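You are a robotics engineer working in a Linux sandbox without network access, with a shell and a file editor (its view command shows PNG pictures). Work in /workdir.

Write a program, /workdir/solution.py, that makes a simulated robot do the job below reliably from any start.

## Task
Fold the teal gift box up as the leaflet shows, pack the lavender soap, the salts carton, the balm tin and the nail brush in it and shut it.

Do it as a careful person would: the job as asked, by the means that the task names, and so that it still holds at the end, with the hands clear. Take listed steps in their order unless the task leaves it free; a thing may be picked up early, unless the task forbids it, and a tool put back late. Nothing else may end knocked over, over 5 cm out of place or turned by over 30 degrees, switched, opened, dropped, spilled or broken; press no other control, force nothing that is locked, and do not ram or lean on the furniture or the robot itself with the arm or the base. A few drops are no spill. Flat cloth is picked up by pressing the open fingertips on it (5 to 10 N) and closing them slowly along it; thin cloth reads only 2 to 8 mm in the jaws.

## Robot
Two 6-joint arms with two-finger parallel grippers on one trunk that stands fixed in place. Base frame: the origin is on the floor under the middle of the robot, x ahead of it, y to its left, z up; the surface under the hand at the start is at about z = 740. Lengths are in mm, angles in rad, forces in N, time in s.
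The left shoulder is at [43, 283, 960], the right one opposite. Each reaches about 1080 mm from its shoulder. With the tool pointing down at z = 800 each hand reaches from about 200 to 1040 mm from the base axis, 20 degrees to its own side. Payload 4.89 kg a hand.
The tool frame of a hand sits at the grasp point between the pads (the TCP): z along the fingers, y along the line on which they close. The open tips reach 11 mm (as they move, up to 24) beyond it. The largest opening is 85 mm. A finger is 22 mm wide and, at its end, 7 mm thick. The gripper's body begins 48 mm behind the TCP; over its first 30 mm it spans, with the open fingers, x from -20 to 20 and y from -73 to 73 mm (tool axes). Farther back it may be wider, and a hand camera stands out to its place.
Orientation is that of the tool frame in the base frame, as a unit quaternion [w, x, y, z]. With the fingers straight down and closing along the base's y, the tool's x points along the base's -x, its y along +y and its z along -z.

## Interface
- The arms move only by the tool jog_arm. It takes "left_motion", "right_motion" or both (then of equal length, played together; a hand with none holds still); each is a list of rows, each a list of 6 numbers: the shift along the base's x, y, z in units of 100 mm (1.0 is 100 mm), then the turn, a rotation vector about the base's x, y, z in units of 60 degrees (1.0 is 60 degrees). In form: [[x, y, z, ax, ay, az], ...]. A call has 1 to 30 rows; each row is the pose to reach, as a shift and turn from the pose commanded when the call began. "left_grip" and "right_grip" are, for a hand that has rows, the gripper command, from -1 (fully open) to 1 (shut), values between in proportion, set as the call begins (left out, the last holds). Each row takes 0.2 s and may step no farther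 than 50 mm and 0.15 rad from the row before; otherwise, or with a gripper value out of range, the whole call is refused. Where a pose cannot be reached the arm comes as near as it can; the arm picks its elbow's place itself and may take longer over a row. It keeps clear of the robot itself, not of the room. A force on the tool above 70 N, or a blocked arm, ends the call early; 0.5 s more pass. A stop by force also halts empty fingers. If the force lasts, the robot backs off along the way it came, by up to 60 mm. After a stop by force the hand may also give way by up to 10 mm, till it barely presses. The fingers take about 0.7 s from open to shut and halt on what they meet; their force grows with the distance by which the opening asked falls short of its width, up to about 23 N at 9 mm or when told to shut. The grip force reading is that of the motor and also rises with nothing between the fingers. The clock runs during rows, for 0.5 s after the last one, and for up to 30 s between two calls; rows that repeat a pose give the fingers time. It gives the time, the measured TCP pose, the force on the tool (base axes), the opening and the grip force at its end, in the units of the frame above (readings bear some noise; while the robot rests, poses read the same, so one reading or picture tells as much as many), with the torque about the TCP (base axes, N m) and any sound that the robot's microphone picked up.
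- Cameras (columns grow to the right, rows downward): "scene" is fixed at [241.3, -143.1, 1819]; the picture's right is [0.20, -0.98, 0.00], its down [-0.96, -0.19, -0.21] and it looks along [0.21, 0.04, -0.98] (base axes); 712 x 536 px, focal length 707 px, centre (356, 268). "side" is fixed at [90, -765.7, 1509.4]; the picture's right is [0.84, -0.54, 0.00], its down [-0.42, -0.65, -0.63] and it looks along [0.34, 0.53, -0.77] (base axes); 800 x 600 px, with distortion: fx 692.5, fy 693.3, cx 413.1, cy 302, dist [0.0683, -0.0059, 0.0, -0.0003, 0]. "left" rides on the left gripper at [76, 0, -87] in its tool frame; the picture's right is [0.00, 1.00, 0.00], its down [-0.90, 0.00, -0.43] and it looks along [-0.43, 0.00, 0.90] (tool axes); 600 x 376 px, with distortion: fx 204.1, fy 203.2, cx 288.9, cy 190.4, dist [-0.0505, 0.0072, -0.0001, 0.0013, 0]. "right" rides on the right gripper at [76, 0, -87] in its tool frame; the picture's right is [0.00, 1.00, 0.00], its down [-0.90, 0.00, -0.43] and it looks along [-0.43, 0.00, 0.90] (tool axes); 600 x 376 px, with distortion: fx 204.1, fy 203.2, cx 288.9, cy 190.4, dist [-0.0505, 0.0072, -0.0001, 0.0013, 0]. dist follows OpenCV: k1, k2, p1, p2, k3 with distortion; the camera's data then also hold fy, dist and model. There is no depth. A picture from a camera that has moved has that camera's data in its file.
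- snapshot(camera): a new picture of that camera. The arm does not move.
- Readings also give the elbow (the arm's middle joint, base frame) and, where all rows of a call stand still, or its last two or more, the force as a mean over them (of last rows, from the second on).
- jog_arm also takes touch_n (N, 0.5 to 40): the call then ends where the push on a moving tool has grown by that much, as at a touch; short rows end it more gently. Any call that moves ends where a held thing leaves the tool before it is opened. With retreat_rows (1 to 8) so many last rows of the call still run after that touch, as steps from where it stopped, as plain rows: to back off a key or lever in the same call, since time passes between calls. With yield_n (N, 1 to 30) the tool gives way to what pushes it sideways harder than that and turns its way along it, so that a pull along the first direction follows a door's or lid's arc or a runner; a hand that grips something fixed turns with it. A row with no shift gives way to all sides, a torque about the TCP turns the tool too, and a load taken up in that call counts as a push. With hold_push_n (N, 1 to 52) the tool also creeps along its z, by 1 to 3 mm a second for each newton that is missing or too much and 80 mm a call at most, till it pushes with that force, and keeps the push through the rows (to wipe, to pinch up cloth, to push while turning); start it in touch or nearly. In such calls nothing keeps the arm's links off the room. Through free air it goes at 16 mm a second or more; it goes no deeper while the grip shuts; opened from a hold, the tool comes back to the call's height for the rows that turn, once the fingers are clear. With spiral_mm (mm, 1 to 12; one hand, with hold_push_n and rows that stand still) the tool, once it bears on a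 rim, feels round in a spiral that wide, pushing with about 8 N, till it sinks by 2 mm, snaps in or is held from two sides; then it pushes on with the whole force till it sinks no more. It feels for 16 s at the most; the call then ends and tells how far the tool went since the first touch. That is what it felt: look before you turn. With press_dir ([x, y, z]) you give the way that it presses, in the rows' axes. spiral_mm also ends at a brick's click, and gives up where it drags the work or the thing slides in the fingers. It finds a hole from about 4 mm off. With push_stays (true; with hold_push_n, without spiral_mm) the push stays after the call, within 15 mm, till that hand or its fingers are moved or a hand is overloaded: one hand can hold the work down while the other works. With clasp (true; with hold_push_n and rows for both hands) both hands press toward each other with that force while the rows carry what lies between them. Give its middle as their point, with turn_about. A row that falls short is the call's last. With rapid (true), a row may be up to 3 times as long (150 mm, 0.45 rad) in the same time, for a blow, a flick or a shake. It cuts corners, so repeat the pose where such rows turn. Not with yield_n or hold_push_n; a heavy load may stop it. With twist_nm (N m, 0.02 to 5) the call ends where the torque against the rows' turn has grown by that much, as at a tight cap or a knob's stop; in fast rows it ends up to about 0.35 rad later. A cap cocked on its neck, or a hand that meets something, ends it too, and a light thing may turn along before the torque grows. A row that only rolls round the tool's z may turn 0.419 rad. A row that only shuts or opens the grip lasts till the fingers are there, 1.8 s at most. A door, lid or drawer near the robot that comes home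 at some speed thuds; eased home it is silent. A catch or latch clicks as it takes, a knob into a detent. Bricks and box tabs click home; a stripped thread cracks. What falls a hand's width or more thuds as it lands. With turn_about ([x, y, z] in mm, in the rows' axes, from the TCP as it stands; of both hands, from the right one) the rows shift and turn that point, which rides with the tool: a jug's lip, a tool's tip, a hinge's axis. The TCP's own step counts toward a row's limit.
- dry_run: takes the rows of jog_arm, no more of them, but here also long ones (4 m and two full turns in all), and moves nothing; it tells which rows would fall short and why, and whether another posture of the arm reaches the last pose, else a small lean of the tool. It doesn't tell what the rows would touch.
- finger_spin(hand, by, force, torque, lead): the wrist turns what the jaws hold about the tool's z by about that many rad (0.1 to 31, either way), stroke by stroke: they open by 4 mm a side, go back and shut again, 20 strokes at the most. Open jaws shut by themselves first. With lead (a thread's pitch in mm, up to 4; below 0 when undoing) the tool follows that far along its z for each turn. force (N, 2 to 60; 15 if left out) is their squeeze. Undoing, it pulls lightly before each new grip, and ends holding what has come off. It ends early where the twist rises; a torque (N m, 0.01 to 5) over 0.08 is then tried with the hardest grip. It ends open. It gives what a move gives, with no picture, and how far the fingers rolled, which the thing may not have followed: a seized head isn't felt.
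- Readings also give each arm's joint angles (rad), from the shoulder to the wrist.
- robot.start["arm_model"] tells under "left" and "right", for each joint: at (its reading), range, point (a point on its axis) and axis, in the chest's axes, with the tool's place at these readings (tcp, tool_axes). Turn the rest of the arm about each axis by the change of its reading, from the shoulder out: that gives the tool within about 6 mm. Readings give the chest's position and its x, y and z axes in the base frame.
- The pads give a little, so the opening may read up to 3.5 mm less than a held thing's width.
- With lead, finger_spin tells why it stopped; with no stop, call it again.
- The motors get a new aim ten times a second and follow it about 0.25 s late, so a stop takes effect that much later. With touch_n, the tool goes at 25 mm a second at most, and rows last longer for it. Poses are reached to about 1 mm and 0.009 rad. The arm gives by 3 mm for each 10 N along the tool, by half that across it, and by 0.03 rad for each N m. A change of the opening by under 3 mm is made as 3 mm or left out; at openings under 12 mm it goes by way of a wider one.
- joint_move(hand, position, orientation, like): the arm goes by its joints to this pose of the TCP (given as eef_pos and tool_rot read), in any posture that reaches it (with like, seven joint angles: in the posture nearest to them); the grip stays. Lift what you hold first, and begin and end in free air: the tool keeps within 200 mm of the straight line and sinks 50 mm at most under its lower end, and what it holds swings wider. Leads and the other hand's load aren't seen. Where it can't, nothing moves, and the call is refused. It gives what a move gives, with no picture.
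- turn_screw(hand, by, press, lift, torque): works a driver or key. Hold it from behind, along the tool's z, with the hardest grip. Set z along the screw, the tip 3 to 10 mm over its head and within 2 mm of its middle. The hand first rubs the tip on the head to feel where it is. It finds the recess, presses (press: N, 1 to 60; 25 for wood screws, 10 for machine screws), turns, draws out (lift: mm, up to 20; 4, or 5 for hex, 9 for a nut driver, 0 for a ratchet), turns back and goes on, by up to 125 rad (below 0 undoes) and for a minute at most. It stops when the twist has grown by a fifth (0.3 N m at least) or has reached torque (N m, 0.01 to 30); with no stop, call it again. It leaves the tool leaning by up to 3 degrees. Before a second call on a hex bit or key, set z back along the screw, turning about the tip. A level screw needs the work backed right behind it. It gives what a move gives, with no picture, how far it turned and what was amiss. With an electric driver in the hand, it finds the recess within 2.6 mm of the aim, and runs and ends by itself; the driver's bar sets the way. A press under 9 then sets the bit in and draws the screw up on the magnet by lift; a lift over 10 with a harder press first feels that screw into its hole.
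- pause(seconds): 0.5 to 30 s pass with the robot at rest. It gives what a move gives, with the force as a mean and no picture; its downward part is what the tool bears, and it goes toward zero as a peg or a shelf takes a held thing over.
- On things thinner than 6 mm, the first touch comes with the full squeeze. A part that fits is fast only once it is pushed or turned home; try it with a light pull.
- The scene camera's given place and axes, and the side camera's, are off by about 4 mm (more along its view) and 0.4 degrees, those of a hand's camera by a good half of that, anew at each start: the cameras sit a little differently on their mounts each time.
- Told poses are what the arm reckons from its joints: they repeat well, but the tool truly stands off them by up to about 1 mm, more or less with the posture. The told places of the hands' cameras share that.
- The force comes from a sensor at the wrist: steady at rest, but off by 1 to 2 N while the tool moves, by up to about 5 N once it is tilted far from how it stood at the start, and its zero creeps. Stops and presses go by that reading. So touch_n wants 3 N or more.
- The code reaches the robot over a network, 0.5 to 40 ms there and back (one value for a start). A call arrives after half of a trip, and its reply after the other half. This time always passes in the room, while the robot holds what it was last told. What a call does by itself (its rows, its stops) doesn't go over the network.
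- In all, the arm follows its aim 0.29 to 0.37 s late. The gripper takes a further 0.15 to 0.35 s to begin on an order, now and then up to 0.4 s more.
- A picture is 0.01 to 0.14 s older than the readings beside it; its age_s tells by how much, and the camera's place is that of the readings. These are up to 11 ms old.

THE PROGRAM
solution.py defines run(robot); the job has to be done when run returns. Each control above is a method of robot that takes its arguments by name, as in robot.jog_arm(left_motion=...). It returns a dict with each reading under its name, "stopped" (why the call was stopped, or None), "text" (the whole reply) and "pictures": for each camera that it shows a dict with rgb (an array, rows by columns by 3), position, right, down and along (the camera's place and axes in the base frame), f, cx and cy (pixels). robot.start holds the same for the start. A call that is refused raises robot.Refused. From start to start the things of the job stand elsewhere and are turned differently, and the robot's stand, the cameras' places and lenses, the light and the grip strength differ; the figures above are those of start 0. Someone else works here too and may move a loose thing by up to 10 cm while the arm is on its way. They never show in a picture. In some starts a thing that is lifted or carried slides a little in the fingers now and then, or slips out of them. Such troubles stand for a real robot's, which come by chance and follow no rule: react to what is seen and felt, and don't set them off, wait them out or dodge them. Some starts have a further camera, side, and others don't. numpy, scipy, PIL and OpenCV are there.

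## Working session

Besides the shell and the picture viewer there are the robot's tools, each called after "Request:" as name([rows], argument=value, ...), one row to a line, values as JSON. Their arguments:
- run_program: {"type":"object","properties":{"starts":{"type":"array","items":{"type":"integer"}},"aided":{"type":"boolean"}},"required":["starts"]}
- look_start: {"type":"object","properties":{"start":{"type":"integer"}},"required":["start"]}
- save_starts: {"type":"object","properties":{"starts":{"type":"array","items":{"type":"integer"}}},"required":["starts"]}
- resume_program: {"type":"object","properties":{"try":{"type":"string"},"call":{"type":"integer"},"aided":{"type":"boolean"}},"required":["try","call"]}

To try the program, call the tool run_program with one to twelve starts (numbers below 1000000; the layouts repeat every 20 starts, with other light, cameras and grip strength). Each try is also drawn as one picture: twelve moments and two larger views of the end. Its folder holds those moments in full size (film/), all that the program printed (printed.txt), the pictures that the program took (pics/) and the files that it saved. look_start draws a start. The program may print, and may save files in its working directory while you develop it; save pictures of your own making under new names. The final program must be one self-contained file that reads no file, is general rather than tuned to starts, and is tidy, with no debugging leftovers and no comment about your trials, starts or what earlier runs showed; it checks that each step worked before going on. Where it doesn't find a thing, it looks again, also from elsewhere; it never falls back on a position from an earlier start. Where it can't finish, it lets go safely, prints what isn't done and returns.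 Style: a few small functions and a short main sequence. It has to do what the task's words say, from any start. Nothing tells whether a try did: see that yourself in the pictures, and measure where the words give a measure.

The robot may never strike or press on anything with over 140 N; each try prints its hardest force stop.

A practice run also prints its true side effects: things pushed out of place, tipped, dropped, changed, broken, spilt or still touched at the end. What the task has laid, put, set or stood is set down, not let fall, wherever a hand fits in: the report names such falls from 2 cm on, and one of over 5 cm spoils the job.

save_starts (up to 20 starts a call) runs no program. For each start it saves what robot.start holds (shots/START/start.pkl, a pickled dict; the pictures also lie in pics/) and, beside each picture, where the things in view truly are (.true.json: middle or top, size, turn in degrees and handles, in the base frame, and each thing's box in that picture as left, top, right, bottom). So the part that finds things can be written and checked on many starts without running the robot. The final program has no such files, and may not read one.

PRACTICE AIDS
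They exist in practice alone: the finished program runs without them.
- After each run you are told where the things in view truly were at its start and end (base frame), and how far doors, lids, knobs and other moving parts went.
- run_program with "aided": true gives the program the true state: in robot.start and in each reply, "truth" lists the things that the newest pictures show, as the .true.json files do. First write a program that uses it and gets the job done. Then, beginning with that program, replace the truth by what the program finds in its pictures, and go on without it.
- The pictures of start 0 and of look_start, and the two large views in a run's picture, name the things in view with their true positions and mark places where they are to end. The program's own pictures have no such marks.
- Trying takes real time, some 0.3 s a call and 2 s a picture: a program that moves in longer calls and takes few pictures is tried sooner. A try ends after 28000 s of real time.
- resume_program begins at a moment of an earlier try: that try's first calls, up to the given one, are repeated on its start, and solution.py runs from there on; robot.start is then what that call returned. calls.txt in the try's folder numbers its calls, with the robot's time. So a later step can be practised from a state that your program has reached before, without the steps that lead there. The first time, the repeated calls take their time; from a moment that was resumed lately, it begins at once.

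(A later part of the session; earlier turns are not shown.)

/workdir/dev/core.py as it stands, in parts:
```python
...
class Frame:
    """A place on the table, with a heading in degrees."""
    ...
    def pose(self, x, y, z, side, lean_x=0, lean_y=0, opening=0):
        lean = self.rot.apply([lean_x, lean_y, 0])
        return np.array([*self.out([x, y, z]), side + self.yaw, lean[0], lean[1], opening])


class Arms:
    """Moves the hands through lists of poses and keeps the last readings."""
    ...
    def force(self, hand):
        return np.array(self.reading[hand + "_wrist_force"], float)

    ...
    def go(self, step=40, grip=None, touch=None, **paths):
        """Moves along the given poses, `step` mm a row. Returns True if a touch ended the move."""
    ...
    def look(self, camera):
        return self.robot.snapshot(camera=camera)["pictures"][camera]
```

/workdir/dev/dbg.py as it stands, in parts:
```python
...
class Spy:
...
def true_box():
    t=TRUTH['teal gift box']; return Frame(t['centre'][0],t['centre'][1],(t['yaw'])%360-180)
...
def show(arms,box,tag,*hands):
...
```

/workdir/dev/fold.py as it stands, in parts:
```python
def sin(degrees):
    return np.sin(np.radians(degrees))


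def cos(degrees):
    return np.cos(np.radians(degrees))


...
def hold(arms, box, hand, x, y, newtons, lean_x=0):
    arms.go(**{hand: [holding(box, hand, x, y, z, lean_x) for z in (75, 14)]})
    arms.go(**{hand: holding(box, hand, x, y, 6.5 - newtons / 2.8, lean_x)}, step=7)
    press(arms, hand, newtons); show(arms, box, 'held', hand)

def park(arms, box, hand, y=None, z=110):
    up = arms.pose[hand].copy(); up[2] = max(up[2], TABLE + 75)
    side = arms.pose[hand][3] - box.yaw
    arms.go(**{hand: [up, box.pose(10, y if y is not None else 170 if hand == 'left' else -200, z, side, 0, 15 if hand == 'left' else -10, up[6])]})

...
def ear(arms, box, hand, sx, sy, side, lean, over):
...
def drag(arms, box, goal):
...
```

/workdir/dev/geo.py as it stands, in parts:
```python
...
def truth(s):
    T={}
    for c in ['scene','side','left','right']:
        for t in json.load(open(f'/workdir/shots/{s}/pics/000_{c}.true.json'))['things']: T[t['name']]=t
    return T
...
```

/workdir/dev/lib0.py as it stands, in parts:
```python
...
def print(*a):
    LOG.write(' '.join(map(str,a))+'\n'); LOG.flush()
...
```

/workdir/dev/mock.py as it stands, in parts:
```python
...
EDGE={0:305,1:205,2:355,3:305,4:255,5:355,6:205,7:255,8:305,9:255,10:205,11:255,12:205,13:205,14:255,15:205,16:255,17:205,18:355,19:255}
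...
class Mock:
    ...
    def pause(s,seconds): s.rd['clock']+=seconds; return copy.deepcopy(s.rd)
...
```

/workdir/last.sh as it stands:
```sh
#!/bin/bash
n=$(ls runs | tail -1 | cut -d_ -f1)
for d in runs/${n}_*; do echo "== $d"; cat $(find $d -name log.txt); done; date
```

```bash
cd /workdir && ./last.sh
```

```text
== runs/009_start0
[pressed] #3 t=6.9 l:[-0.2 40.   3.5] F[-0.8 -0.2  5.2] r:[  20.  -189.6    3.1] F[-0.9  0.7  9.6] box[0. 0. 1.] 0 
[dragged] #4 t=9.1 l:[ 0.9 40.4  3.3] F[1.5 2.  5.9] r:[  19.8 -189.5    3. ] F[-3.8  0.9  8.6] box[3. 3. 1.] -5 
[held] #8 t=14.6 r:[ -0.2 -24.7   5.7] F[-7.1  1.9 38.6] box[0. 0. 1.] 0 
[down] #10 t=17.9 l:[149.6  34.9  -0.5] F[-1.5 -0.6  3.6] box[0. 0. 1.] 0 
[preload] #11 t=19.2 l:[143.5  36.    0.1] F[17.6 -2.3  1.1] box[0. 0. 1.] 0 
[30] #12 t=21.1 l:[135.7  36.2  27. ] F[11.6 -0.5  1.7] box[-1.  -0.1  1. ] 1 ls=32
[rest] #13 t=22.5 l:[149.   35.8   1.9] F[-0.  -0.6  0.6] box[-1.  -0.1  1. ] 1 ls=11
[46] #14 t=24.4 l:[129.1  35.4  29.6] F[ 8.8 -1.7  2.9] box[0. 0. 1.] 1 ls=45
[over90] #16 t=26.9 l:[93.1 35.7 41.2] F[ 3.8 -1.7  1.2] box[0. 0. 1.] 1 ls=91
[free] #17 t=28.0 l:[116.7  35.7  39.8] F[ 0.2 -0.3  0.3] box[0. 0. 1.] 1 ls=63
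[over105] #18 t=29.5 l:[83.  35.5 39.1] F[ 3.8 -0.2  0.3] box[0. 0. 1.] 1 ls=106
[free] #19 t=30.7 l:[116.7  36.   39.9] F[-0.3 -0.3  0.4] box[0. 0. 1.] 1 ls=63
[down] #23 t=37.5 l:[-150.5   35.2   -0.6] F[-1.4 -0.   5. ] box[0. 0. 1.] 1 ls=52
[preload] #24 t=38.8 l:[-142.2   35.5   -0.4] F[-16.2   1.8   9.2] box[ 1.1 -0.9  1. ] 1 ls=52
[30] #25 t=40.7 l:[-135.4   36.1   22.9] F[-10.6   1.4   0.8] box[ 2.1 -0.8  1. ] 0 rs=26 ls=52
[rest] #26 t=42.2 l:[-149.6   35.1    1.6] F[-0.  -0.9  0.9] box[ 2.1 -0.8  1. ] 0 rs=7 ls=52
[46] #27 t=44.0 l:[-131.1   35.8   26.7] F[-13.2   2.8   4.6] box[ 2.1 -0.8  1. ] 0 rs=36 ls=52
[over106] #29 t=46.8 l:[-82.3  35.2  39. ] F[-4.6  0.5  0.9] box[ 3.1 -0.7  1. ] 0 rs=102 ls=52
[free] #30 t=48.0 l:[-117.1   35.8   38.7] F[-0.2  0.2  0. ] box[ 3.1 -0.7  1. ] 0 rs=58 ls=52
[SIDES] #34 t=53.6 box[ 2.1 -0.8  2. ] 0 
[held] #38 t=60.5 l:[ 0.1 35.4  5.8] F[-3.5  1.6 13.2] box[0. 0. 1.] 0 ls=52 rs=49
[ear106] #40 t=64.5 r:[-41.4 -80.8  38.1] F[ 0.1  1.2 -0.9] box[0. 0. 1.] 0 rbe=-2 ls=52 rs=47
[free] #41 t=66.0 r:[ -53.7 -106.8   74.9] F[-0.2  1.1 -1.5] box[0. 0. 1.] 0 rbe=-2 ls=52 rs=47
[ear106] #43 t=70.2 r:[ 40.8 -80.6  38.4] F[ 0.2  0.3 -0.6] box[0. 0. 1.] 0 lbe=-1 rs=47 ls=48
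[free] #44 t=71.6 r:[  52.8 -106.6   75. ] F[ 0.2  0.6 -0.7] box[0. 0. 1.] 0 lbe=-1 rs=47 ls=48
[BACK EARS] #46 t=73.5 box[0. 0. 2.] 0 lbe=-1 ls=48 rbe=-2
[held] #48 t=76.5 r:[  0.2 -24.2   5.6] F[-5.5  1.7 28.8] box[0. 0. 1.] 0 rs=47 ls=48 rbe=-2 lbe=-1
[ear106] #50 t=80.6 l:[-41.6  81.7  38.6] F[-0.9 -0.1 -0.1] box[0. 0. 1.] 0 rfe=-2 ls=48 rs=46 lbe=-1 rbe=-2
[free] #51 t=82.0 l:[-53.6 107.9  75.6] F[-0.6 -0.3  0. ] box[0. 0. 1.] 0 rfe=-2 ls=48 rs=46 lbe=-1 rbe=-2
[ear106] #53 t=86.2 l:[40.4 81.9 38.1] F[-0.2 -0.   0.8] box[0. 0. 1.] 0 lfe=-2 rs=46 ls=47 lbe=-1 rbe=-2 rfe=-2
[free] #54 t=87.6 l:[ 52.5 107.7  75. ] F[0.1 0.1 0. ] box[0. 0. 1.] 0 lfe=-2 rs=46 ls=47 lbe=-1 rbe=-2 rfe=-2
[EARS] #57 t=91.2 box[ 0.1 -1.   2. ] 0 lbe=-1 rbe=-2 rs=46 ls=47
[held] #60 t=96.2 r:[  0.4 -24.1   5.5] F[-5.7  1.4 29.6] box[0. 0. 1.] 0 rs=46 ls=47 rbe=-2 lbe=-1 lfe=-2 rfe=-2
[down] #62 t=98.7 l:[ -0.6 207.2  -0.6] F[-0.2  0.4  3.9] box[0. 0. 1.] 1 rs=46 ls=47 rbe=-2 lbe=-1 lfe=-2 rfe=-2
[preload] #63 t=100.0 l:[ -0.4 199.9  -0.4] F[-2.7 11.1  6.9] box[0. 0. 1.] 1 rs=46 ls=47 rbe=-2 lbe=-1 lfe=-2 rfe=-2
[(4, 8, 12)] #64 t=101.3 l:[ -0.1 197.   20.2] F[0.2 9.5 1.5] box[1.  0.1 1. ] 0 iw=7 top=8 fw=4 rs=46 ls=47 rbe=-2 lbe=-1 lfe=-2 rfe=-2
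[(16, 20, 24)] #65 t=102.6 l:[ -0.1 188.7  42.6] F[0.3 6.2 1. ] box[1.  0.1 1. ] 1 iw=12 top=13 fw=12 rs=46 ls=47 rbe=-2 lbe=-1 lfe=-2 rfe=-2
[(28, 32, 36)] #66 t=103.8 l:[ -0.3 174.4  61.8] F[-0.4  0.1  0.4] box[1.  0.1 1. ] 1 iw=-1 rs=46 ls=47 fw=2 rbe=-2 lbe=-1 lfe=-2 rfe=-2
[rest] #67 t=105.7 l:[ -0.6 208.3   3.5] F[-0.3 -0.8  0.9] box[1.  0.1 1. ] 1 iw=-1 fw=2 rs=46 ls=47 rbe=-2 lbe=-1 lfe=-2 rfe=-2
[46] #68 t=107.4 l:[ -0.5 165.5  57.9] F[-0.5 -0.1  0.2] box[1.  0.1 1. ] 1 iw=-1 fw=2 rs=46 ls=47 rbe=-2 lbe=-1 lfe=-2 rfe=-2
[86] #69 t=108.8 l:[-0.8 99.  92.1] F[-0.6 -0.4  0.4] box[1.  0.1 1. ] 1 rs=46 ls=47 fw=2 rbe=-2 lbe=-1 iw=-1 rfe=-2 lfe=-2
[y83] #70 t=109.9 l:[-0.7 83.4 94.7] F[-0.3 -0.   0.3] box[1.  0.1 1. ] 1 rs=46 ls=47 fw=2 rbe=-2 lbe=-1 iw=-1 rfe=-2 lfe=-2
[y71] #71 t=111.0 l:[-0.5 71.3 94.3] F[-0.5  0.3  0.2] box[1.  0.1 1. ] 1 rs=46 ls=47 fw=2 rbe=-1 lbe=-1 rfe=-2 lfe=-2 iw=-1
[y52] #72 t=112.2 l:[-0.  52.2 81.4] F[-0.4  0.3  1. ] box[1.  0.1 1. ] 1 rs=46 ls=47 fw=2 rbe=-1 lbe=-1 rfe=-2 lfe=-2 iw=-1
[y33] #73 t=113.7 l:[-0.3 33.  58.2] F[-0.6  0.3  0.3] box[1.  0.1 1. ] 1 rs=46 ls=47 fw=2 rbe=-1 lbe=-1 rfe=-2 lfe=-2 iw=-1
[y34.6] #74 t=115.0 l:[-0.5 35.3 39.7] F[ 0.  -0.5  0.3] box[1.  0.1 1. ] 1 fw=2 rs=46 ls=47 rbe=-1 lbe=-1 rfe=-2 lfe=-2 iw=-1
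[y46] #75 t=116.3 l:[-0.4 46.5 25.3] F[-0.6 -1.1  0.9] box[1.  0.1 1. ] 1 fw=2 rs=46 ls=47 rfe=-2 lfe=-2 rbe=-1 lbe=-1 iw=-1
[y59] #76 t=117.4 l:[-0.3 59.5 21.7] F[-0.1 -1.1  0.6] box[1.  0.1 1. ] 1 fw=2 rs=46 ls=47 rfe=-2 iw=-1 lfe=-2 rbe=-1 lbe=-1
[free] #77 t=119.2 l:[ -0.2  25.6 100.8] F[-0.3 -0.   0.2] box[ 1.1 -0.9  1. ] 1 rs=46 ls=47 rbe=-1 lbe=-1 fw=3 rfe=-2 lfe=-2
[astride] #80 t=123.8 l:[-0.8 78.2 28.5] F[ 0.  -0.2  0.5] w85.3 box[ 1.1 -0.9  1. ] 1 fw=3 iw=-1 rfe=-2 rs=46 ls=47 lfe=-2 rbe=-1 lbe=-1
[pinched] #81 t=126.7 l:[-0.9 78.2 14.8] F[ 0.2 -0.7  0.6] box[ 1.1 -0.9  1. ] 1 fw=3 iw=-1 rfe=-2 rs=46 ls=47 lfe=-2 rbe=-1 lbe=-1
[free] #82 t=128.9 l:[-0.8 78.3 90.2] F[ 0.1 -0.4 -0.2] w39.9 box[ 1.1 -0.9  1. ] 1 rs=46 ls=47 fw=3 rbe=-1 lbe=-1 iw=-1 rfe=-2 lfe=-2
[FRONT] #85 t=131.0 box[ 1.1 -0.9  2. ] 1 fw=3 iw=-1 rfe=-2 lfe=-2 rs=46 ls=47
== runs/009_start12
[pressed] #3 t=7.7 l:[-0.2 40.2  2.9] F[-0.2  0.8  5.7] r:[  20.  -189.4    2.9] F[-0.7  0.4  4.5] box[0. 0. 1.] 0 
[dragged] #4 t=10.0 l:[-0.2 40.6  3.2] F[-0.8  2.   4.5] r:[  20.  -189.4    2.4] F[-3.   0.7  6.2] box[-3.  2.  1.] -1 
[held] #8 t=15.5 r:[ -0.1 -24.7   5.1] F[-7.1  2.  37.3] box[0. 0. 1.] 0 
[down] #10 t=18.9 l:[150.1  35.2  -0.5] F[ 1.  -0.8  1.4] box[0. 0. 1.] 0 
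[preload] #11 t=20.2 l:[143.1  35.8  -0.7] F[16.  -0.4  1.6] box[0. 0. 1.] 0 
[30] #12 t=22.1 l:[130.3  35.5  25.5] F[ 0.4 -0.5 -0.3] box[0. 0. 1.] 0 
[rest] #13 t=23.6 l:[149.2  35.    2.5] F[ 0.4 -0.4  0.5] box[0. 0. 1.] 0 
[46] #14 t=25.5 l:[125.4  36.   26.8] F[ 0.1 -0.6  0. ] box[0. 0. 1.] 0 
[over90] #16 t=28.1 l:[91.7 35.6 39.9] F[ 1.3 -0.3 -0.3] box[0. 0. 1.] 1 
[free] #17 t=29.2 l:[116.4  35.9  39.5] F[ 0.9 -0.3  0.1] box[0. 0. 1.] 1 
[over105] #18 t=30.7 l:[81.5 36.3 39.5] F[1.3 0.1 0.4] box[0. 0. 1.] 1 
[free] #19 t=32.0 l:[117.   35.9  39.8] F[1.1 0.1 0. ] box[0. 0. 1.] 1 
[down] #23 t=38.0 l:[-150.7   35.8   -0.7] F[-0.1  0.2  2.9] box[0. 0. 1.] 1 
[preload] #24 t=39.3 l:[-143.    35.8   -0.9] F[-13.8   1.2   6.7] box[1. 0. 1.] 1 
[30] #25 t=41.2 l:[-131.3   36.    24.9] F[ 0.4 -0.1 -0.4] box[2. 0. 1.] 0 
[rest] #26 t=42.7 l:[-149.7   35.7    1.5] F[ 0.7 -0.4  0.1] box[2. 0. 1.] 0 
[46] #27 t=44.6 l:[-126.1   35.7   26.8] F[ 0.8 -0.5 -0.1] box[2. 0. 1.] 0 
[over106] #29 t=47.4 l:[-81.6  35.1  39.4] F[0.9 0.5 0.7] box[2. 0. 1.] 0 
[free] #30 t=48.7 l:[-117.2   35.9   39.4] F[0.9 0.1 0.1] box[2. 0. 1.] 0 
[SIDES] #34 t=53.4 box[2. 0. 2.] 0 
[held] #39 t=61.5 l:[-0.5 35.5  5.5] F[-1.   1.8 14.5] box[0. 0. 1.] 0 
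   #40 ["right hand out of reach, approached as far as the arm can: row 5 (row 5: the arm would meet the robot's body; short by 5.0 mm and 0.0 rad)"]
[ear106] #41 t=65.7 r:[-41.1 -80.7  44.2] F[-0.5  0.1 -0.2] box[0. 0. 1.] 0 
[free] #42 t=67.2 r:[ -53.8 -106.7   80.9] F[-0.2  0.4 -0.4] box[0. 0. 1.] 0 
[ear106] #44 t=71.4 r:[ 40.8 -81.   44.2] F[-0.5  0.2 -0.5] box[ 0. -1.  1.] 0 
[free] #45 t=72.9 r:[  52.5 -106.9   81.5] F[-0.6  0.4 -0.8] box[ 0. -1.  1.] 0 
[BACK EARS] #47 t=74.8 box[0. 0. 2.] 0 
[held] #50 t=78.7 r:[  0.  -24.6   5.1] F[-6.2  1.7 30.4] box[ 0. -1.  1.] 0 
[ear106] #52 t=82.8 l:[-41.8  81.9  38.4] F[0.4 0.6 0.3] box[ 0. -1.  1.] 0 
[free] #53 t=84.2 l:[-54.  107.8  75.4] F[ 0.7 -0.3  0.1] box[ 0. -1.  1.] 0 
[ear106] #55 t=88.5 l:[40.1 82.  38.4] F[0.5 0.1 0.3] box[ 0. -1.  1.] 0 
[free] #56 t=90.0 l:[ 52.8 107.6  75.6] F[ 1.  -0.4  0.4] box[ 0. -1.  1.] 0 
[EARS] #59 t=93.8 box[ 0. -1.  2.] 0 
[held] #63 t=99.8 r:[ -0.1 -25.1   4.9] F[-7.3 -0.8 31. ] box[0. 0. 1.] 0 
[down] #65 t=102.5 l:[ -0.2 207.2  -0.7] F[ 0.8 -0.2  2.5] box[0. 0. 1.] 0 
[preload] #66 t=103.8 l:[ -0.6 199.6  -0.8] F[ 0.6 11.4  7.7] box[0. 0. 1.] 0 
[(4, 8, 12)] #67 t=105.1 l:[ -0.9 196.8  20.2] F[1.3 9.  0.8] box[0. 0. 1.] 0 iw=6 top=6 fw=6
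[(16, 20, 24)] #68 t=106.4 l:[ -0.6 188.5  42.6] F[0.2 6.1 0.6] box[0. 0. 1.] 0 iw=12 top=12 fw=12
[(28, 32, 36)] #69 t=107.7 l:[ -0.8 174.4  62.2] F[ 0.5  0.1 -0.3] box[0. 0. 1.] 0 iw=-1 top=-2 fw=3
[rest] #70 t=109.6 l:[ -0.5 208.4   3.3] F[ 0.4 -0.4 -0.2] box[0. 0. 1.] 0 iw=-1 top=-2 fw=3
[46] #71 t=111.3 l:[ -0.3 165.8  58. ] F[-0.1 -0.1  0.1] box[0. 0. 1.] 0 iw=-1 top=-2 fw=3
[86] #72 t=113.8 l:[ 1.1 98.6 93.1] F[ 0.4 -0.4  0.2] box[1. 0. 1.] 0 fw=3 top=-2 iw=-1
[y83] #73 t=114.9 l:[ 0.8 83.6 94.6] F[ 0.5  0.5 -0.5] box[1. 0. 1.] 0 fw=3 top=-2 iw=-1
[y71] #74 t=116.0 l:[ 0.3 71.9 94.1] F[ 1.   0.5 -0.1] box[1. 0. 1.] 0 fw=3 top=-2 iw=-1
[y52] #75 t=117.3 l:[ 0.7 52.8 81.6] F[ 0.6  0.2 -0.1] box[1. 0. 1.] 0 fw=3 top=-2 iw=-1
[y33] #76 t=118.9 l:[ 0.6 33.1 58.2] F[ 0.7 -0.1  0. ] box[1. 0. 1.] 0 fw=3 top=-2 iw=-1
[y34.6] #77 t=120.2 l:[ 0.  35.  39.7] F[ 0.8  0.  -0.2] box[1. 0. 1.] 1 fw=3 top=-2 iw=-1
[y46] #78 t=122.5 l:[ 0.2 46.2 25.6] F[ 1.3 -0.9  0.6] box[1. 0. 1.] 1 fw=3 top=-2 iw=-1
[y59] #79 t=123.6 l:[-0.1 59.1 21.6] F[ 0.3 -0.7  0.1] box[1. 0. 1.] 1 fw=3 top=-2 iw=-1
[free] #80 t=125.5 l:[ -0.2  24.9 100.3] F[ 0.7 -0.2 -0.4] box[1. 0. 1.] 1 fw=3 top=-2
[astride] #83 t=130.1 l:[-0.1 78.4 28. ] F[ 0.4 -0.4  0. ] w85.0 box[1. 0. 1.] 1 fw=3 top=-2 iw=-1
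[pinched] #84 t=133.0 l:[-0.2 78.5 14.5] F[ 0.6 -0.6  0.2] box[1. 0. 1.] 1 fw=3 top=-2 iw=-1
[free] #85 t=135.3 l:[-0.5 79.1 90.1] F[ 0.7 -0.5 -0.6] w40.0 box[1. 0. 1.] 1 fw=3 top=-2 iw=-1
[FRONT] #88 t=137.6 box[1. 0. 2.] 1 fw=3 top=-2 iw=-1
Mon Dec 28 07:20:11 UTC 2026
```

View /workdir/runs/009_start0/film.png

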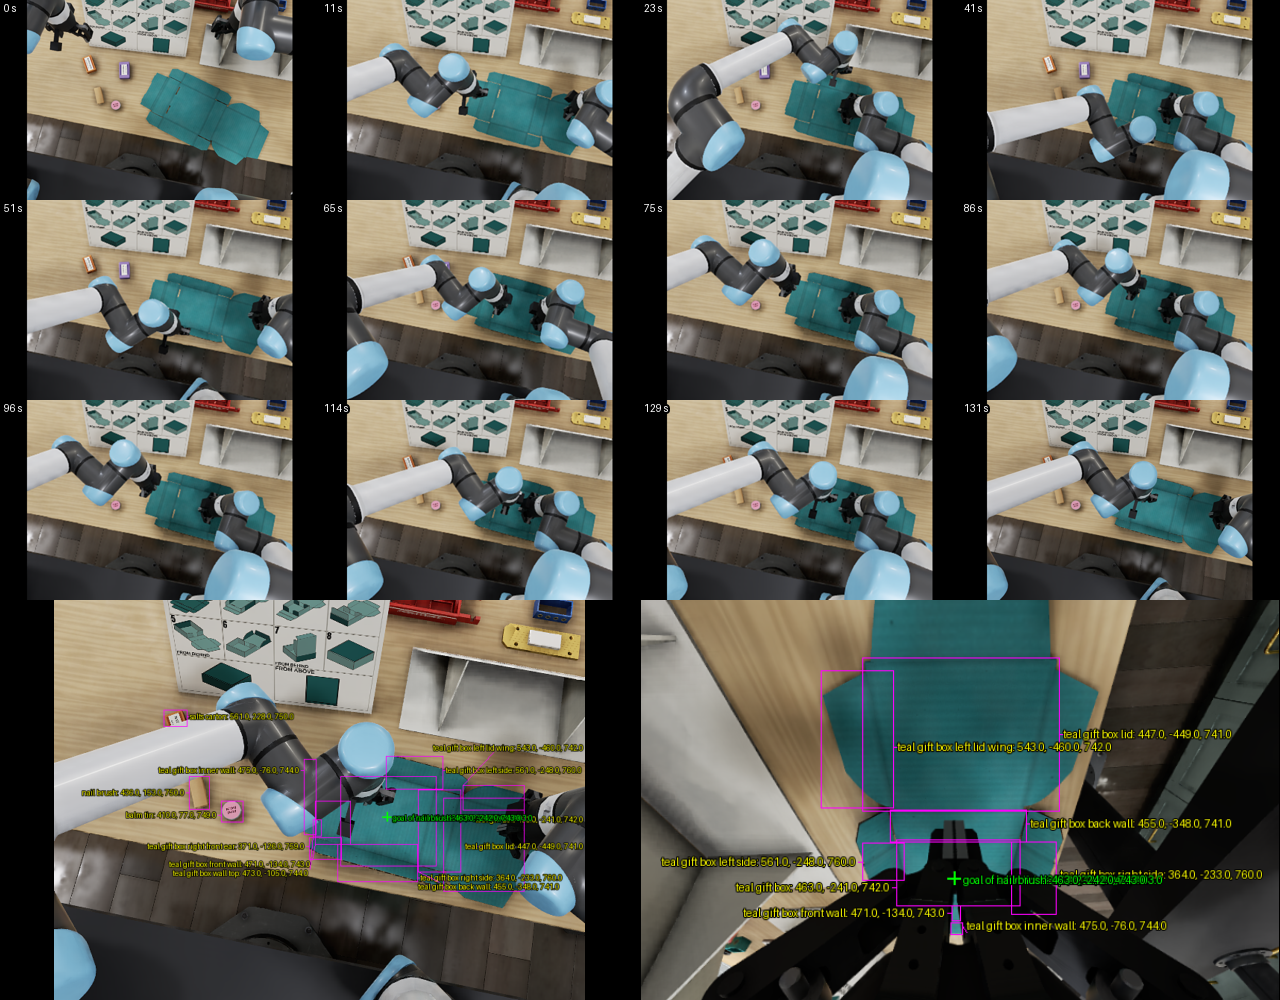

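```bash
cd /workdir
python3 - <<'EOF'
import sys; sys.path.insert(0,'dev')
from geo import truth
from mock import EDGE
d={(int(truth(s)['teal gift box']['centre'][0]),int(truth(s)['teal gift box']['centre'][1])):EDGE[s] for s in range(20)}
open('dev/dbg.py','a').write(f"EDGES={d}\ndef true_edge(box): return EDGES[min(EDGES,key=lambda k:np.hypot(*(box.origin[:2]-k)))]\n")
print(d)
EOF
cat > dev/e5.py <<'EOF'
def outer(a, r): return 81.5 + r*cos(a) + 1.5*sin(a), 1.5 + r*sin(a) - 1.5*cos(a)
def overfold(arms, box, sx, a0, a1):
    def at(a):
        x, z = outer(a, 40)
        return box.pose(sx*(x + 11 + (8*cos(a) if a < 90 else 0)), 35, z + (2 if a > 100 else 0), 180, 0, 18)
    arms.go(left=[at(a) for a in np.linspace(a0, a1, int(abs(a1-a0)/15)+2)], step=20)
def expA(arms, box):
    park(arms, box, 'left'); hold(arms, box, 'right', 0, -25, 25)
    arms.go(left=[box.pose(140, 35, 75, 180, 0, 18), box.pose(140, 35, 25, 180, 0, 18)])
    for a in (90, 120, 135, 150, 162, 174):
        overfold(arms, box, 1, 40, a); show(arms, box, f'at{a}', 'left')
        f = np.linalg.norm(arms.force('left'))
        overfold(arms, box, 1, a, 40); show(arms, box, 'rest', 'left')
        if f > 18: break
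    overfold(arms, box, 1, 40, a); arms.reading = arms.robot.pause(seconds=10); show(arms, box, 'held10', 'left')
    for b in (150, 120, 100, 90):
        overfold(arms, box, 1, a, b); show(arms, box, f'back{b}', 'left'); a = b
    overfold(arms, box, 1, 90, 40); show(arms, box, 'rest', 'left'); arms.reading = arms.robot.pause(seconds=3); show(arms, box, 'rest3', 'left')
    arms.go(left=[box.pose(130, 35, 80, 180, 0, 18), box.pose(100, 110, 80, 180, 0, 10), box.pose(-140, 110, 80, 180, 0, 10), box.pose(-140, 35, 25, 180, 0, 18)])
    overfold(arms, box, -1, 40, 150); show(arms, box, 'near150', 'left')
    if np.linalg.norm(arms.force('left')) < 15: overfold(arms, box, -1, 150, 174); show(arms, box, 'near174', 'left')
    overfold(arms, box, -1, 150, 40); show(arms, box, 'rest', 'left')
    arms.go(left=[box.pose(-130, 35, 80, 180, 0, 18), box.pose(-100, 130, 90, 90, 0, 10)])
    ear(arms, box, 'left', -1, 1, 90, (0, 15), 120)
    ear(arms, box, 'left', 1, 1, 90, (0, 15), 165)
    park(arms, box, 'left'); park(arms, box, 'right'); show(arms, box, 'END'); arms.look('left')
def expB(arms, box):
    drag(arms, box, Frame(true_edge(box) + 152, box.origin[1] - 20, 0)); box = true_box()
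    hold(arms, box, 'right', 0, -25, 45)
    for name, side, opening, off, inset in (('x', 180, 0, 11, 6.5), ('x', 180, 0, 11, 10), ('y', 90, 0, 7, 6.5), ('pad', 90, 40, -20, 8)):
        box = true_box()
        def face(u, z): return box.pose(u + off, 45, z, side, 0, 0, opening)
        def arc(a, inset, below): return 81.5 + 51.1 * cos(a) + 1.5*sin(a) - inset, 51.1 * sin(a) - below
        if name == 'pad':
            def face(u, z): return box.pose(u + off, 45, z, side, 7, 0, opening) + [0, 0, 20*sin(7), 0, 0, 0, 0]
        arms.go(left=[face(139, 30), face(139, 6)])
        arms.go(left=face(139, -3.5), step=5); show(arms, box, name + ' down', 'left')
        arms.go(left=face(*arc(0, inset, 3.5)), step=5); show(arms, box, 'preload', 'left')
        for a in (6, 10, 14):
            arms.go(left=face(*arc(a, inset, 2.5))); show(arms, box, f'{a}', 'left')
        arms.reading = arms.robot.pause(seconds=2); show(arms, box, 'wait', 'left')
        arms.go(left=[face(140, 12), face(140, 30)], step=20); show(arms, box, 'rest', 'left')
    arms.go(left=box.pose(100, 120, 90, 150)); park(arms, box, 'right'); box = true_box()
    def face(u, z): return box.pose(u - 11, 0, z, 180)
    def arc(a, inset, below): return 81.5 - (214.1 - inset) * cos(a) - 1.5*sin(a), (214.1 - inset) * sin(a) - below
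    hold(arms, box, 'right', 100, 0, 30)
    arms.go(left=[box.pose(-140, 120, 60, 180), face(-139, 30), face(-139, 6)])
    arms.go(left=face(-139, -3), step=5); show(arms, box, 'down', 'left')
    arms.go(left=face(*arc(0, 4, 3)), step=5); show(arms, box, 'preload', 'left')
    for aa in ((2, 5, 10), (15, 20), (25, 30), (35, 40), (30, 20, 10)):
        arms.go(left=[face(*arc(a, 4, 1.5)) for a in aa], step=20); show(arms, box, f'{aa}', 'left')
    arms.go(left=[face(-142, 30), face(-142, 80)]); park(arms, box, 'right'); show(arms, box, 'END')
def run(robot):
    arms = Arms(Spy(robot)); box = true_box()
    (expA if robot.start['clock'] > 10 else expB)(arms, box)
EOF
cat dev/core.py dev/dbg.py dev/fold.py dev/e5.py > solution.py && python3 dev/mock.py 12,5,7; sed -n 30,36p runs/009_start0/calls.txt | cut -c1-150
sed 's/expA if robot.start\[.clock.\] > 10 else expB/lambda a,b:(drag(a,b,Frame(true_edge(b)+152,b.origin[1]-20,0)),expA(a,true_box()))/' solution.py > /tmp/s2.py; python3 dev/mock.py 0 /tmp/s2.py
```

```text
{(458, -221): 305, (392, -102): 205, (494, -26): 355, (439, -42): 305, (447, -225): 255, (526, -197): 355, (344, -129): 205, (413, -136): 255, (434, -106): 305, (461, 11): 255, (382, -195): 205, (395, -162): 255, (332, -205): 205, (391, -23): 205, (404, -120): 255, (346, -56): 205, (378, -41): 255, (351, -148): 205, (526, -126): 355, (406, -95): 255}
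--- start 12
#22 ['expB:286', 'run:305'] {'l-gift': '14 body'}
#23 ['expB:287', 'run:305'] {'l-gift': '10 body'}
#24 ['expB:288', 'run:305'] {'l-gift': '14 body'}
#28 ['expB:292', 'run:305'] {'l-gift': '16 body'}
#30 ['expB:287', 'run:305'] {'l-gift': '18 body'}
#40 ['expB:297', 'run:305'] {'arms': '17 w3/upper'}
#48 ['expB:302', 'run:305'] {'arms': '-0 cam/upper'}
#49 ['park:178', 'expB:302', 'run:305'] {'arms': '-13 cam/upper'}
calls 49 time 70.1
--- start 5
#22 ['expB:286', 'run:305'] {'l-gift': '14 body'}
#23 ['expB:287', 'run:305'] {'l-gift': '10 body'}
#24 ['expB:288', 'run:305'] {'l-gift': '14 body'}
#28 ['expB:292', 'run:305'] {'l-gift': '16 body'}
#30 ['expB:287', 'run:305'] {'l-gift': '18 body'}
calls 49 time 69.3
--- start 7
#22 ['expB:286', 'run:305'] {'l-gift': '14 body'}
#23 ['expB:287', 'run:305'] {'l-gift': '10 body'}
#24 ['expB:288', 'run:305'] {'l-gift': '14 body'}
#28 ['expB:292', 'run:305'] {'l-gift': '16 body'}
#30 ['expB:287', 'run:305'] {'l-gift': '18 body'}
calls 49 time 69.9
30 48.0 s jog_arm
31 48.9 s jog_arm
32 51.2 s jog_arm
33 53.6 s jog_arm
34 53.6 s snapshot
35 55.0 s jog_arm
36 58.5 s jog_arm
--- start 0
calls 41 time 88.4
```

```bash
cd /workdir && sed -i 's/return box.pose(u - 11, 0, z, 180)/return box.pose(u - 11, 0, z, 0)/; s/box.pose(-140, 120, 60, 180), face(-139, 30)/box.pose(-110, 150, 90, 20), face(-139, 30)/' dev/e5.py && cat dev/core.py dev/dbg.py dev/fold.py dev/e5.py > solution.py && python3 dev/mock.py 12,5,7,0 | grep -v l-gift
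```

```text
--- start 12
#40 ['expB:297', 'run:305'] {'arms': '17 w3/upper'}
#45 ['expB:301', 'run:305'] {'arms': '15 cam/w2'}
#46 ['expB:301', 'run:305'] {'arms': '12 cam/w2'}
#47 ['expB:301', 'run:305'] {'arms': '12 cam/w2'}
#48 ['expB:302', 'run:305'] {'arms': '-0 w3/upper'}
#49 ['park:178', 'expB:302', 'run:305'] {'arms': '8 body/upper'}
calls 49 time 72.3
--- start 5
#45 ['expB:301', 'run:305'] {'arms': '19 cam/w2'}
#46 ['expB:301', 'run:305'] {'arms': '16 cam/w2'}
#47 ['expB:301', 'run:305'] {'arms': '16 cam/w2'}
calls 49 time 71.5
--- start 7
calls 49 time 72.1
--- start 0
#45 ['expB:301', 'run:305'] {'arms': '14 cam/w2'}
#46 ['expB:301', 'run:305'] {'arms': '9 cam/w2'}
#47 ['expB:301', 'run:305'] {'arms': '9 cam/w2'}
calls 49 time 71.5
```

```bash
cd /workdir && sed -i 's/arms.go(left=\[face(-142, 30), face(-142, 80)\]); park/arms.go(left=[face(-142, 30), box.pose(-120, 150, 90, 20)]); park/; s/hold(arms, box, .right., 100, 0, 30)/hold(arms, box, "right", 100, -15, 30)/' dev/e5.py && cat dev/core.py dev/dbg.py dev/fold.py dev/e5.py > solution.py && python3 dev/mock.py 12,5,7,0 | grep -v l-gift
```

```text
--- start 12
#40 ['expB:297', 'run:305'] {'arms': '15 w3/upper'}
#48 ['expB:302', 'run:305'] {'arms': '12 w3/upper'}
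calls 49 time 72.9
--- start 5
calls 49 time 72.1
--- start 7
calls 49 time 72.7
--- start 0
calls 49 time 72.1
```

Request:
resume_program(try="009_start0", call=33, aided=true)

```text
start 0: the program ran to its end; ended at 134 s after 36 calls; force stops 0; side effects: none; picture: runs/010_start0/film.png
truly, at the start (base frame, mm): teal gift box middle [458.0, -221.0, 741.0], turned 164.0 degrees; lavender soap middle [563.0, 76.0, 750.0], turned 14.0 degrees; teal gift box inside top [458.0, -222.0, 743.0], turned 164.0 degrees; salts carton middle [561.0, 228.0, 750.0], turned -148.0 degrees; balm tin middle [410.0, 77.0, 749.0], turned 114.0 degrees; nail brush middle [436.0, 153.0, 750.0], turned -154.0 degrees; gift box leaflet middle [756.0, 49.0, 873.0], turned -86.0 degrees; boat leaflet middle [751.0, -440.0, 873.0], turned 90.0 degrees; teal gift box left side middle [561.0, -250.0, 741.0], turned to -0.0 degrees (shut 90.0, open 0.0); teal gift box left back ear middle [531.0, -353.0, 741.0], turned to 0.0 degrees (shut 90.0, open 0.0); teal gift box left front ear middle [591.0, -147.0, 741.0], turned to -0.0 degrees (shut 90.0, open 0.0); teal gift box back wall middle [428.0, -324.0, 741.0], turned to -0.0 degrees (shut 90.0, open 0.0); teal gift box left lid wing middle [492.0, -452.0, 741.0], turned to 0.0 degrees (shut 90.0, open 0.0); teal gift box inner wall middle [504.0, -62.0, 741.0], turned to -0.0 degrees (shut 90.0, open 0.0); teal gift box front wall middle [488.0, -117.0, 741.0], turned to -0.0 degrees (shut 90.0, open 0.0); teal gift box wall top middle [496.0, -90.0, 741.0], turned to -0.0 degrees (shut 90.0, open 0.0)
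truly, at the end (base frame, mm): teal gift box middle [462.0, -240.0, 742.0], turned 176.0 degrees; lavender soap middle [563.0, 76.0, 750.0], turned 14.0 degrees; teal gift box inside top [462.0, -242.0, 743.0], turned 176.0 degrees; salts carton middle [561.0, 228.0, 750.0], turned -148.0 degrees; balm tin middle [410.0, 77.0, 749.0], turned 114.0 degrees; nail brush middle [436.0, 153.0, 750.0], turned -154.0 degrees; teal gift box lid middle [447.0, -449.0, 742.0], turned to -0.0 degrees (shut 90.0, open 0.0); teal gift box inner wall middle [474.0, -76.0, 742.0], turned to 0.7 degrees (shut 90.0, open 0.0); teal gift box wall top middle [472.0, -104.0, 742.0], turned to -0.0 degrees (shut 90.0, open 0.0); teal gift box left front ear middle [554.0, -139.0, 767.0], turned to -6.1 degrees (shut 90.0, open 0.0); teal gift box front wall middle [470.0, -133.0, 742.0], turned to 0.0 degrees (shut 90.0, open 0.0); teal gift box left lid wing middle [543.0, -459.0, 742.0], turned to 0.1 degrees (shut 90.0, open 0.0); teal gift box right front ear middle [380.0, -126.0, 766.0], turned to -8.5 degrees (shut 90.0, open 0.0); teal gift box back wall middle [454.0, -347.0, 742.0], turned to 0.0 degrees (shut 90.0, open 0.0); teal gift box lid flap middle [439.0, -546.0, 742.0], turned to 0.0 degrees (shut 90.0, open 0.0); teal gift box right lid wing middle [350.0, -445.0, 742.0], turned to 0.0 degrees (shut 90.0, open 0.0)
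truly, parts that move: teal gift box left side turns from 90 (shut) to 0 (open) degrees: -0 at the start, -0 to 152.9 on the way, 90.9 at the end; teal gift box left back ear turns from 90 (shut) to 0 (open) degrees: 0 at the start, -52.4 to 0 on the way, -27.2 at the end; teal gift box left front ear turns from 90 (shut) to 0 (open) degrees: -0 at the start, -52.4 to -0 on the way, -6.1 at the end; teal gift box back wall turns from 90 (shut) to 0 (open) degrees: -0 at the start, -0 to -0 on the way, 0 at the end; teal gift box left lid wing turns from 90 (shut) to 0 (open) degrees: 0 at the start, 0 to 0.1 on the way, 0.1 at the end; teal gift box inner wall turns from 90 (shut) to 0 (open) degrees: -0 at the start, -0 to 0.7 on the way, 0.7 at the end; teal gift box front wall turns from 90 (shut) to 0 (open) degrees: -0 at the start, -0 to -0 on the way, 0 at the end; teal gift box wall top turns from 90 (shut) to 0 (open) degrees: -0 at the start, -0 to -0 on the way, -0 at the end
```

```bash
cd /workdir && ./last.sh
```

```text
== runs/010_start0
[held] #3 t=58.4 r:[  0.3 -24.6   5.7] F[-4.8  1.4 24.1] box[0. 0. 1.] 0 ls=52 rs=49
[at90] #5 t=62.1 l:[93.6 35.2 42.5] F[ 2.9 -0.7 -0.2] box[0. 0. 1.] 0 ls=91 rs=49
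[rest] #6 t=63.8 l:[129.4  35.4  26.9] F[-0.6 -0.2  0.1] box[0. 0. 1.] 0 ls=52 rs=49
[at120] #7 t=65.8 l:[73.8 35.5 40.1] F[ 3.8 -0.5  0.2] box[0. 0. 1.] 0 ls=118 rs=49
[rest] #8 t=67.9 l:[129.2  34.9  26.9] F[-0.5 -0.3  0. ] box[0. 0. 1.] 0 ls=59 rs=49
[at135] #9 t=70.2 l:[65.3 35.2 34.4] F[3.8 0.7 1.4] box[0. 0. 1.] 0 ls=132 rs=49
[rest] #10 t=72.5 l:[129.3  35.4  26.9] F[-1.1 -0.1  0.4] box[0. 0. 1.] 0 ls=66 rs=49
[at150] #11 t=74.9 l:[61.2 35.  30.4] F[8.1 0.4 7.2] box[0. 0. 1.] 0 ls=140 lfe=-8 lbe=-8 rs=49
[rest] #12 t=77.4 l:[129.4  34.8  27.1] F[-0.5 -0.1  0.8] box[0. 0. 1.] 0 ls=73 rs=49
[at162] #13 t=80.0 l:[58.9 34.9 27.6] F[10.8  0.  14.8] box[0. 0. 1.] 0 ls=144 lfe=-18 lbe=-18 rs=49
[rest] #14 t=82.7 l:[129.7  34.9  27.4] F[-0.5 -0.4  0.6] box[0. 0. 1.] 0 ls=78 lfe=-9 rs=49 lbe=-9
[held10] #16 t=95.9 l:[55.3 34.7 22.1] F[ 3.1 -0.3  7.7] box[0. 0. 1.] 1 ls=153 lfe=-52 lbe=-52 rs=49
[back150] #17 t=97.0 l:[58.  34.6 27. ] F[0.2 0.1 2.7] box[0. 0. 1.] 1 ls=146 lfe=-36 lbe=-36 rs=49
[back120] #18 t=98.4 l:[73.3 35.2 39.8] F[ 0.1 -0.5  0.7] box[0. 0. 1.] 1 ls=120 lfe=-27 rs=49 lbe=-27
[back100] #19 t=99.7 l:[86.4 35.4 42.8] F[-0.4  0.1 -0.1] box[0. 0. 1.] 1 ls=101 lfe=-27 rs=49 lbe=-27
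[back90] #20 t=100.8 l:[93.3 34.9 42.7] F[-0.6 -0.1  0.2] box[0. 0. 1.] 1 ls=92 lfe=-27 rs=49 lbe=-27
[rest] #21 t=102.5 l:[129.7  35.3  27.1] F[-0.1 -0.  -0.1] box[0. 0. 1.] 1 ls=91 lfe=-27 rs=49 lbe=-27
[rest3] #22 t=106.0 l:[129.6  35.3  27.2] F[-0.4  0.3 -0.4] box[0. 0. 1.] 1 ls=91 lfe=-27 rs=49 lbe=-27
[near150] #24 t=112.1 l:[-61.   35.6  29. ] F[-7.2  1.   8.3] box[1.  0.1 1. ] 1 rs=140 rfe=-8 ls=91 rbe=-8 lbe=-27 lfe=-27
[near174] #25 t=113.4 l:[-55.8  35.5  22. ] F[-13.1   6.7  27.7] box[1.  0.1 1. ] 1 rs=151 rfe=-39 ls=91 rbe=-39 lbe=-27 lfe=-27
[rest] #26 t=115.8 l:[-131.1   35.5   27.3] F[-0.7 -0.2  0.3] box[1.  0.1 1. ] 1 rs=80 rfe=-28 ls=91 lbe=-27 rbe=-28 lfe=-27
[ear120] #29 t=122.6 l:[-42.5  71.4  39.1] F[-0.8  0.   0.6] box[ 1.1 -0.9  1. ] 1 rfe=-8 ls=91 rs=80 lbe=-27 rbe=-28 lfe=-27
[free] #30 t=124.1 l:[-54.2 107.4  75.4] F[-0.4 -0.4 -0.3] box[ 1.1 -0.9  1. ] 1 rfe=-8 ls=91 rs=80 lbe=-27 rbe=-28 lfe=-27
[ear165] #32 t=128.2 l:[59.6 44.5 38.5] F[-0.6  0.  -0.3] box[ 0.1 -1.   1. ] 1 ls=91 lfe=-6 rs=80 lbe=-27 rbe=-28 rfe=-8
[free] #33 t=130.1 l:[ 52.5 107.6  76.1] F[-0.  -0.9 -0.4] box[ 0.1 -1.   1. ] 1 lfe=-6 ls=91 rs=80 lbe=-27 rbe=-28 rfe=-8
[END] #35 t=133.8 box[ 0.1 -1.   2. ] 1 lfe=-6 rfe=-8
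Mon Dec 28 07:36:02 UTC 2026
```

```bash
cd /workdir
python3 - <<'EOF'
s=open('dev/e5.py').read()
s=s.replace("""show(arms, box, 'END')
def run""","""show(arms, box, 'END'); box = true_box()
    hold(arms, box, 'right', 0, -25, 38)
    def face(u, z): return box.pose(u + 11, 35, z, 180, 0, 8)
    def arc(a, inset, below): return 81.5 + 51.1 * cos(a) + 1.5*sin(a) - inset, 51.1 * sin(a) - below
    arms.go(left=[box.pose(60, 150, 90, 150), face(140, 60), face(140, 10)])
    arms.go(left=face(140, 1), step=10)
    arms.go(left=[face(*arc(a, 4, 10)) for a in (14, 22, 30, 38, 46)], step=10); show(arms, box, '46', 'left')
    for t in (0, 5, 10, 20, 30):
        overfold(arms, box, 1, 45, 130); show(arms, box, 'at', 'left')
        if t: arms.reading = arms.robot.pause(seconds=t); show(arms, box, f'held{t}', 'left')
        overfold(arms, box, 1, 130, 45); show(arms, box, 'rest', 'left')
    arms.reading = arms.robot.pause(seconds=15); show(arms, box, 'later', 'left')
def run""")
open('dev/e5.py','w').write(s)
EOF
cat dev/core.py dev/dbg.py dev/fold.py dev/e5.py > solution.py && python3 dev/mock.py 12,5,7,0 | grep -v l-gift
```

```text
--- start 12
#40 ['expB:297', 'run:316'] {'arms': '15 w3/upper'}
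#48 ['expB:302', 'run:316'] {'arms': '12 w3/upper'}
calls 64 time 182.8
--- start 5
calls 64 time 182.0
--- start 7
calls 64 time 182.6
--- start 0
calls 64 time 182.0
```

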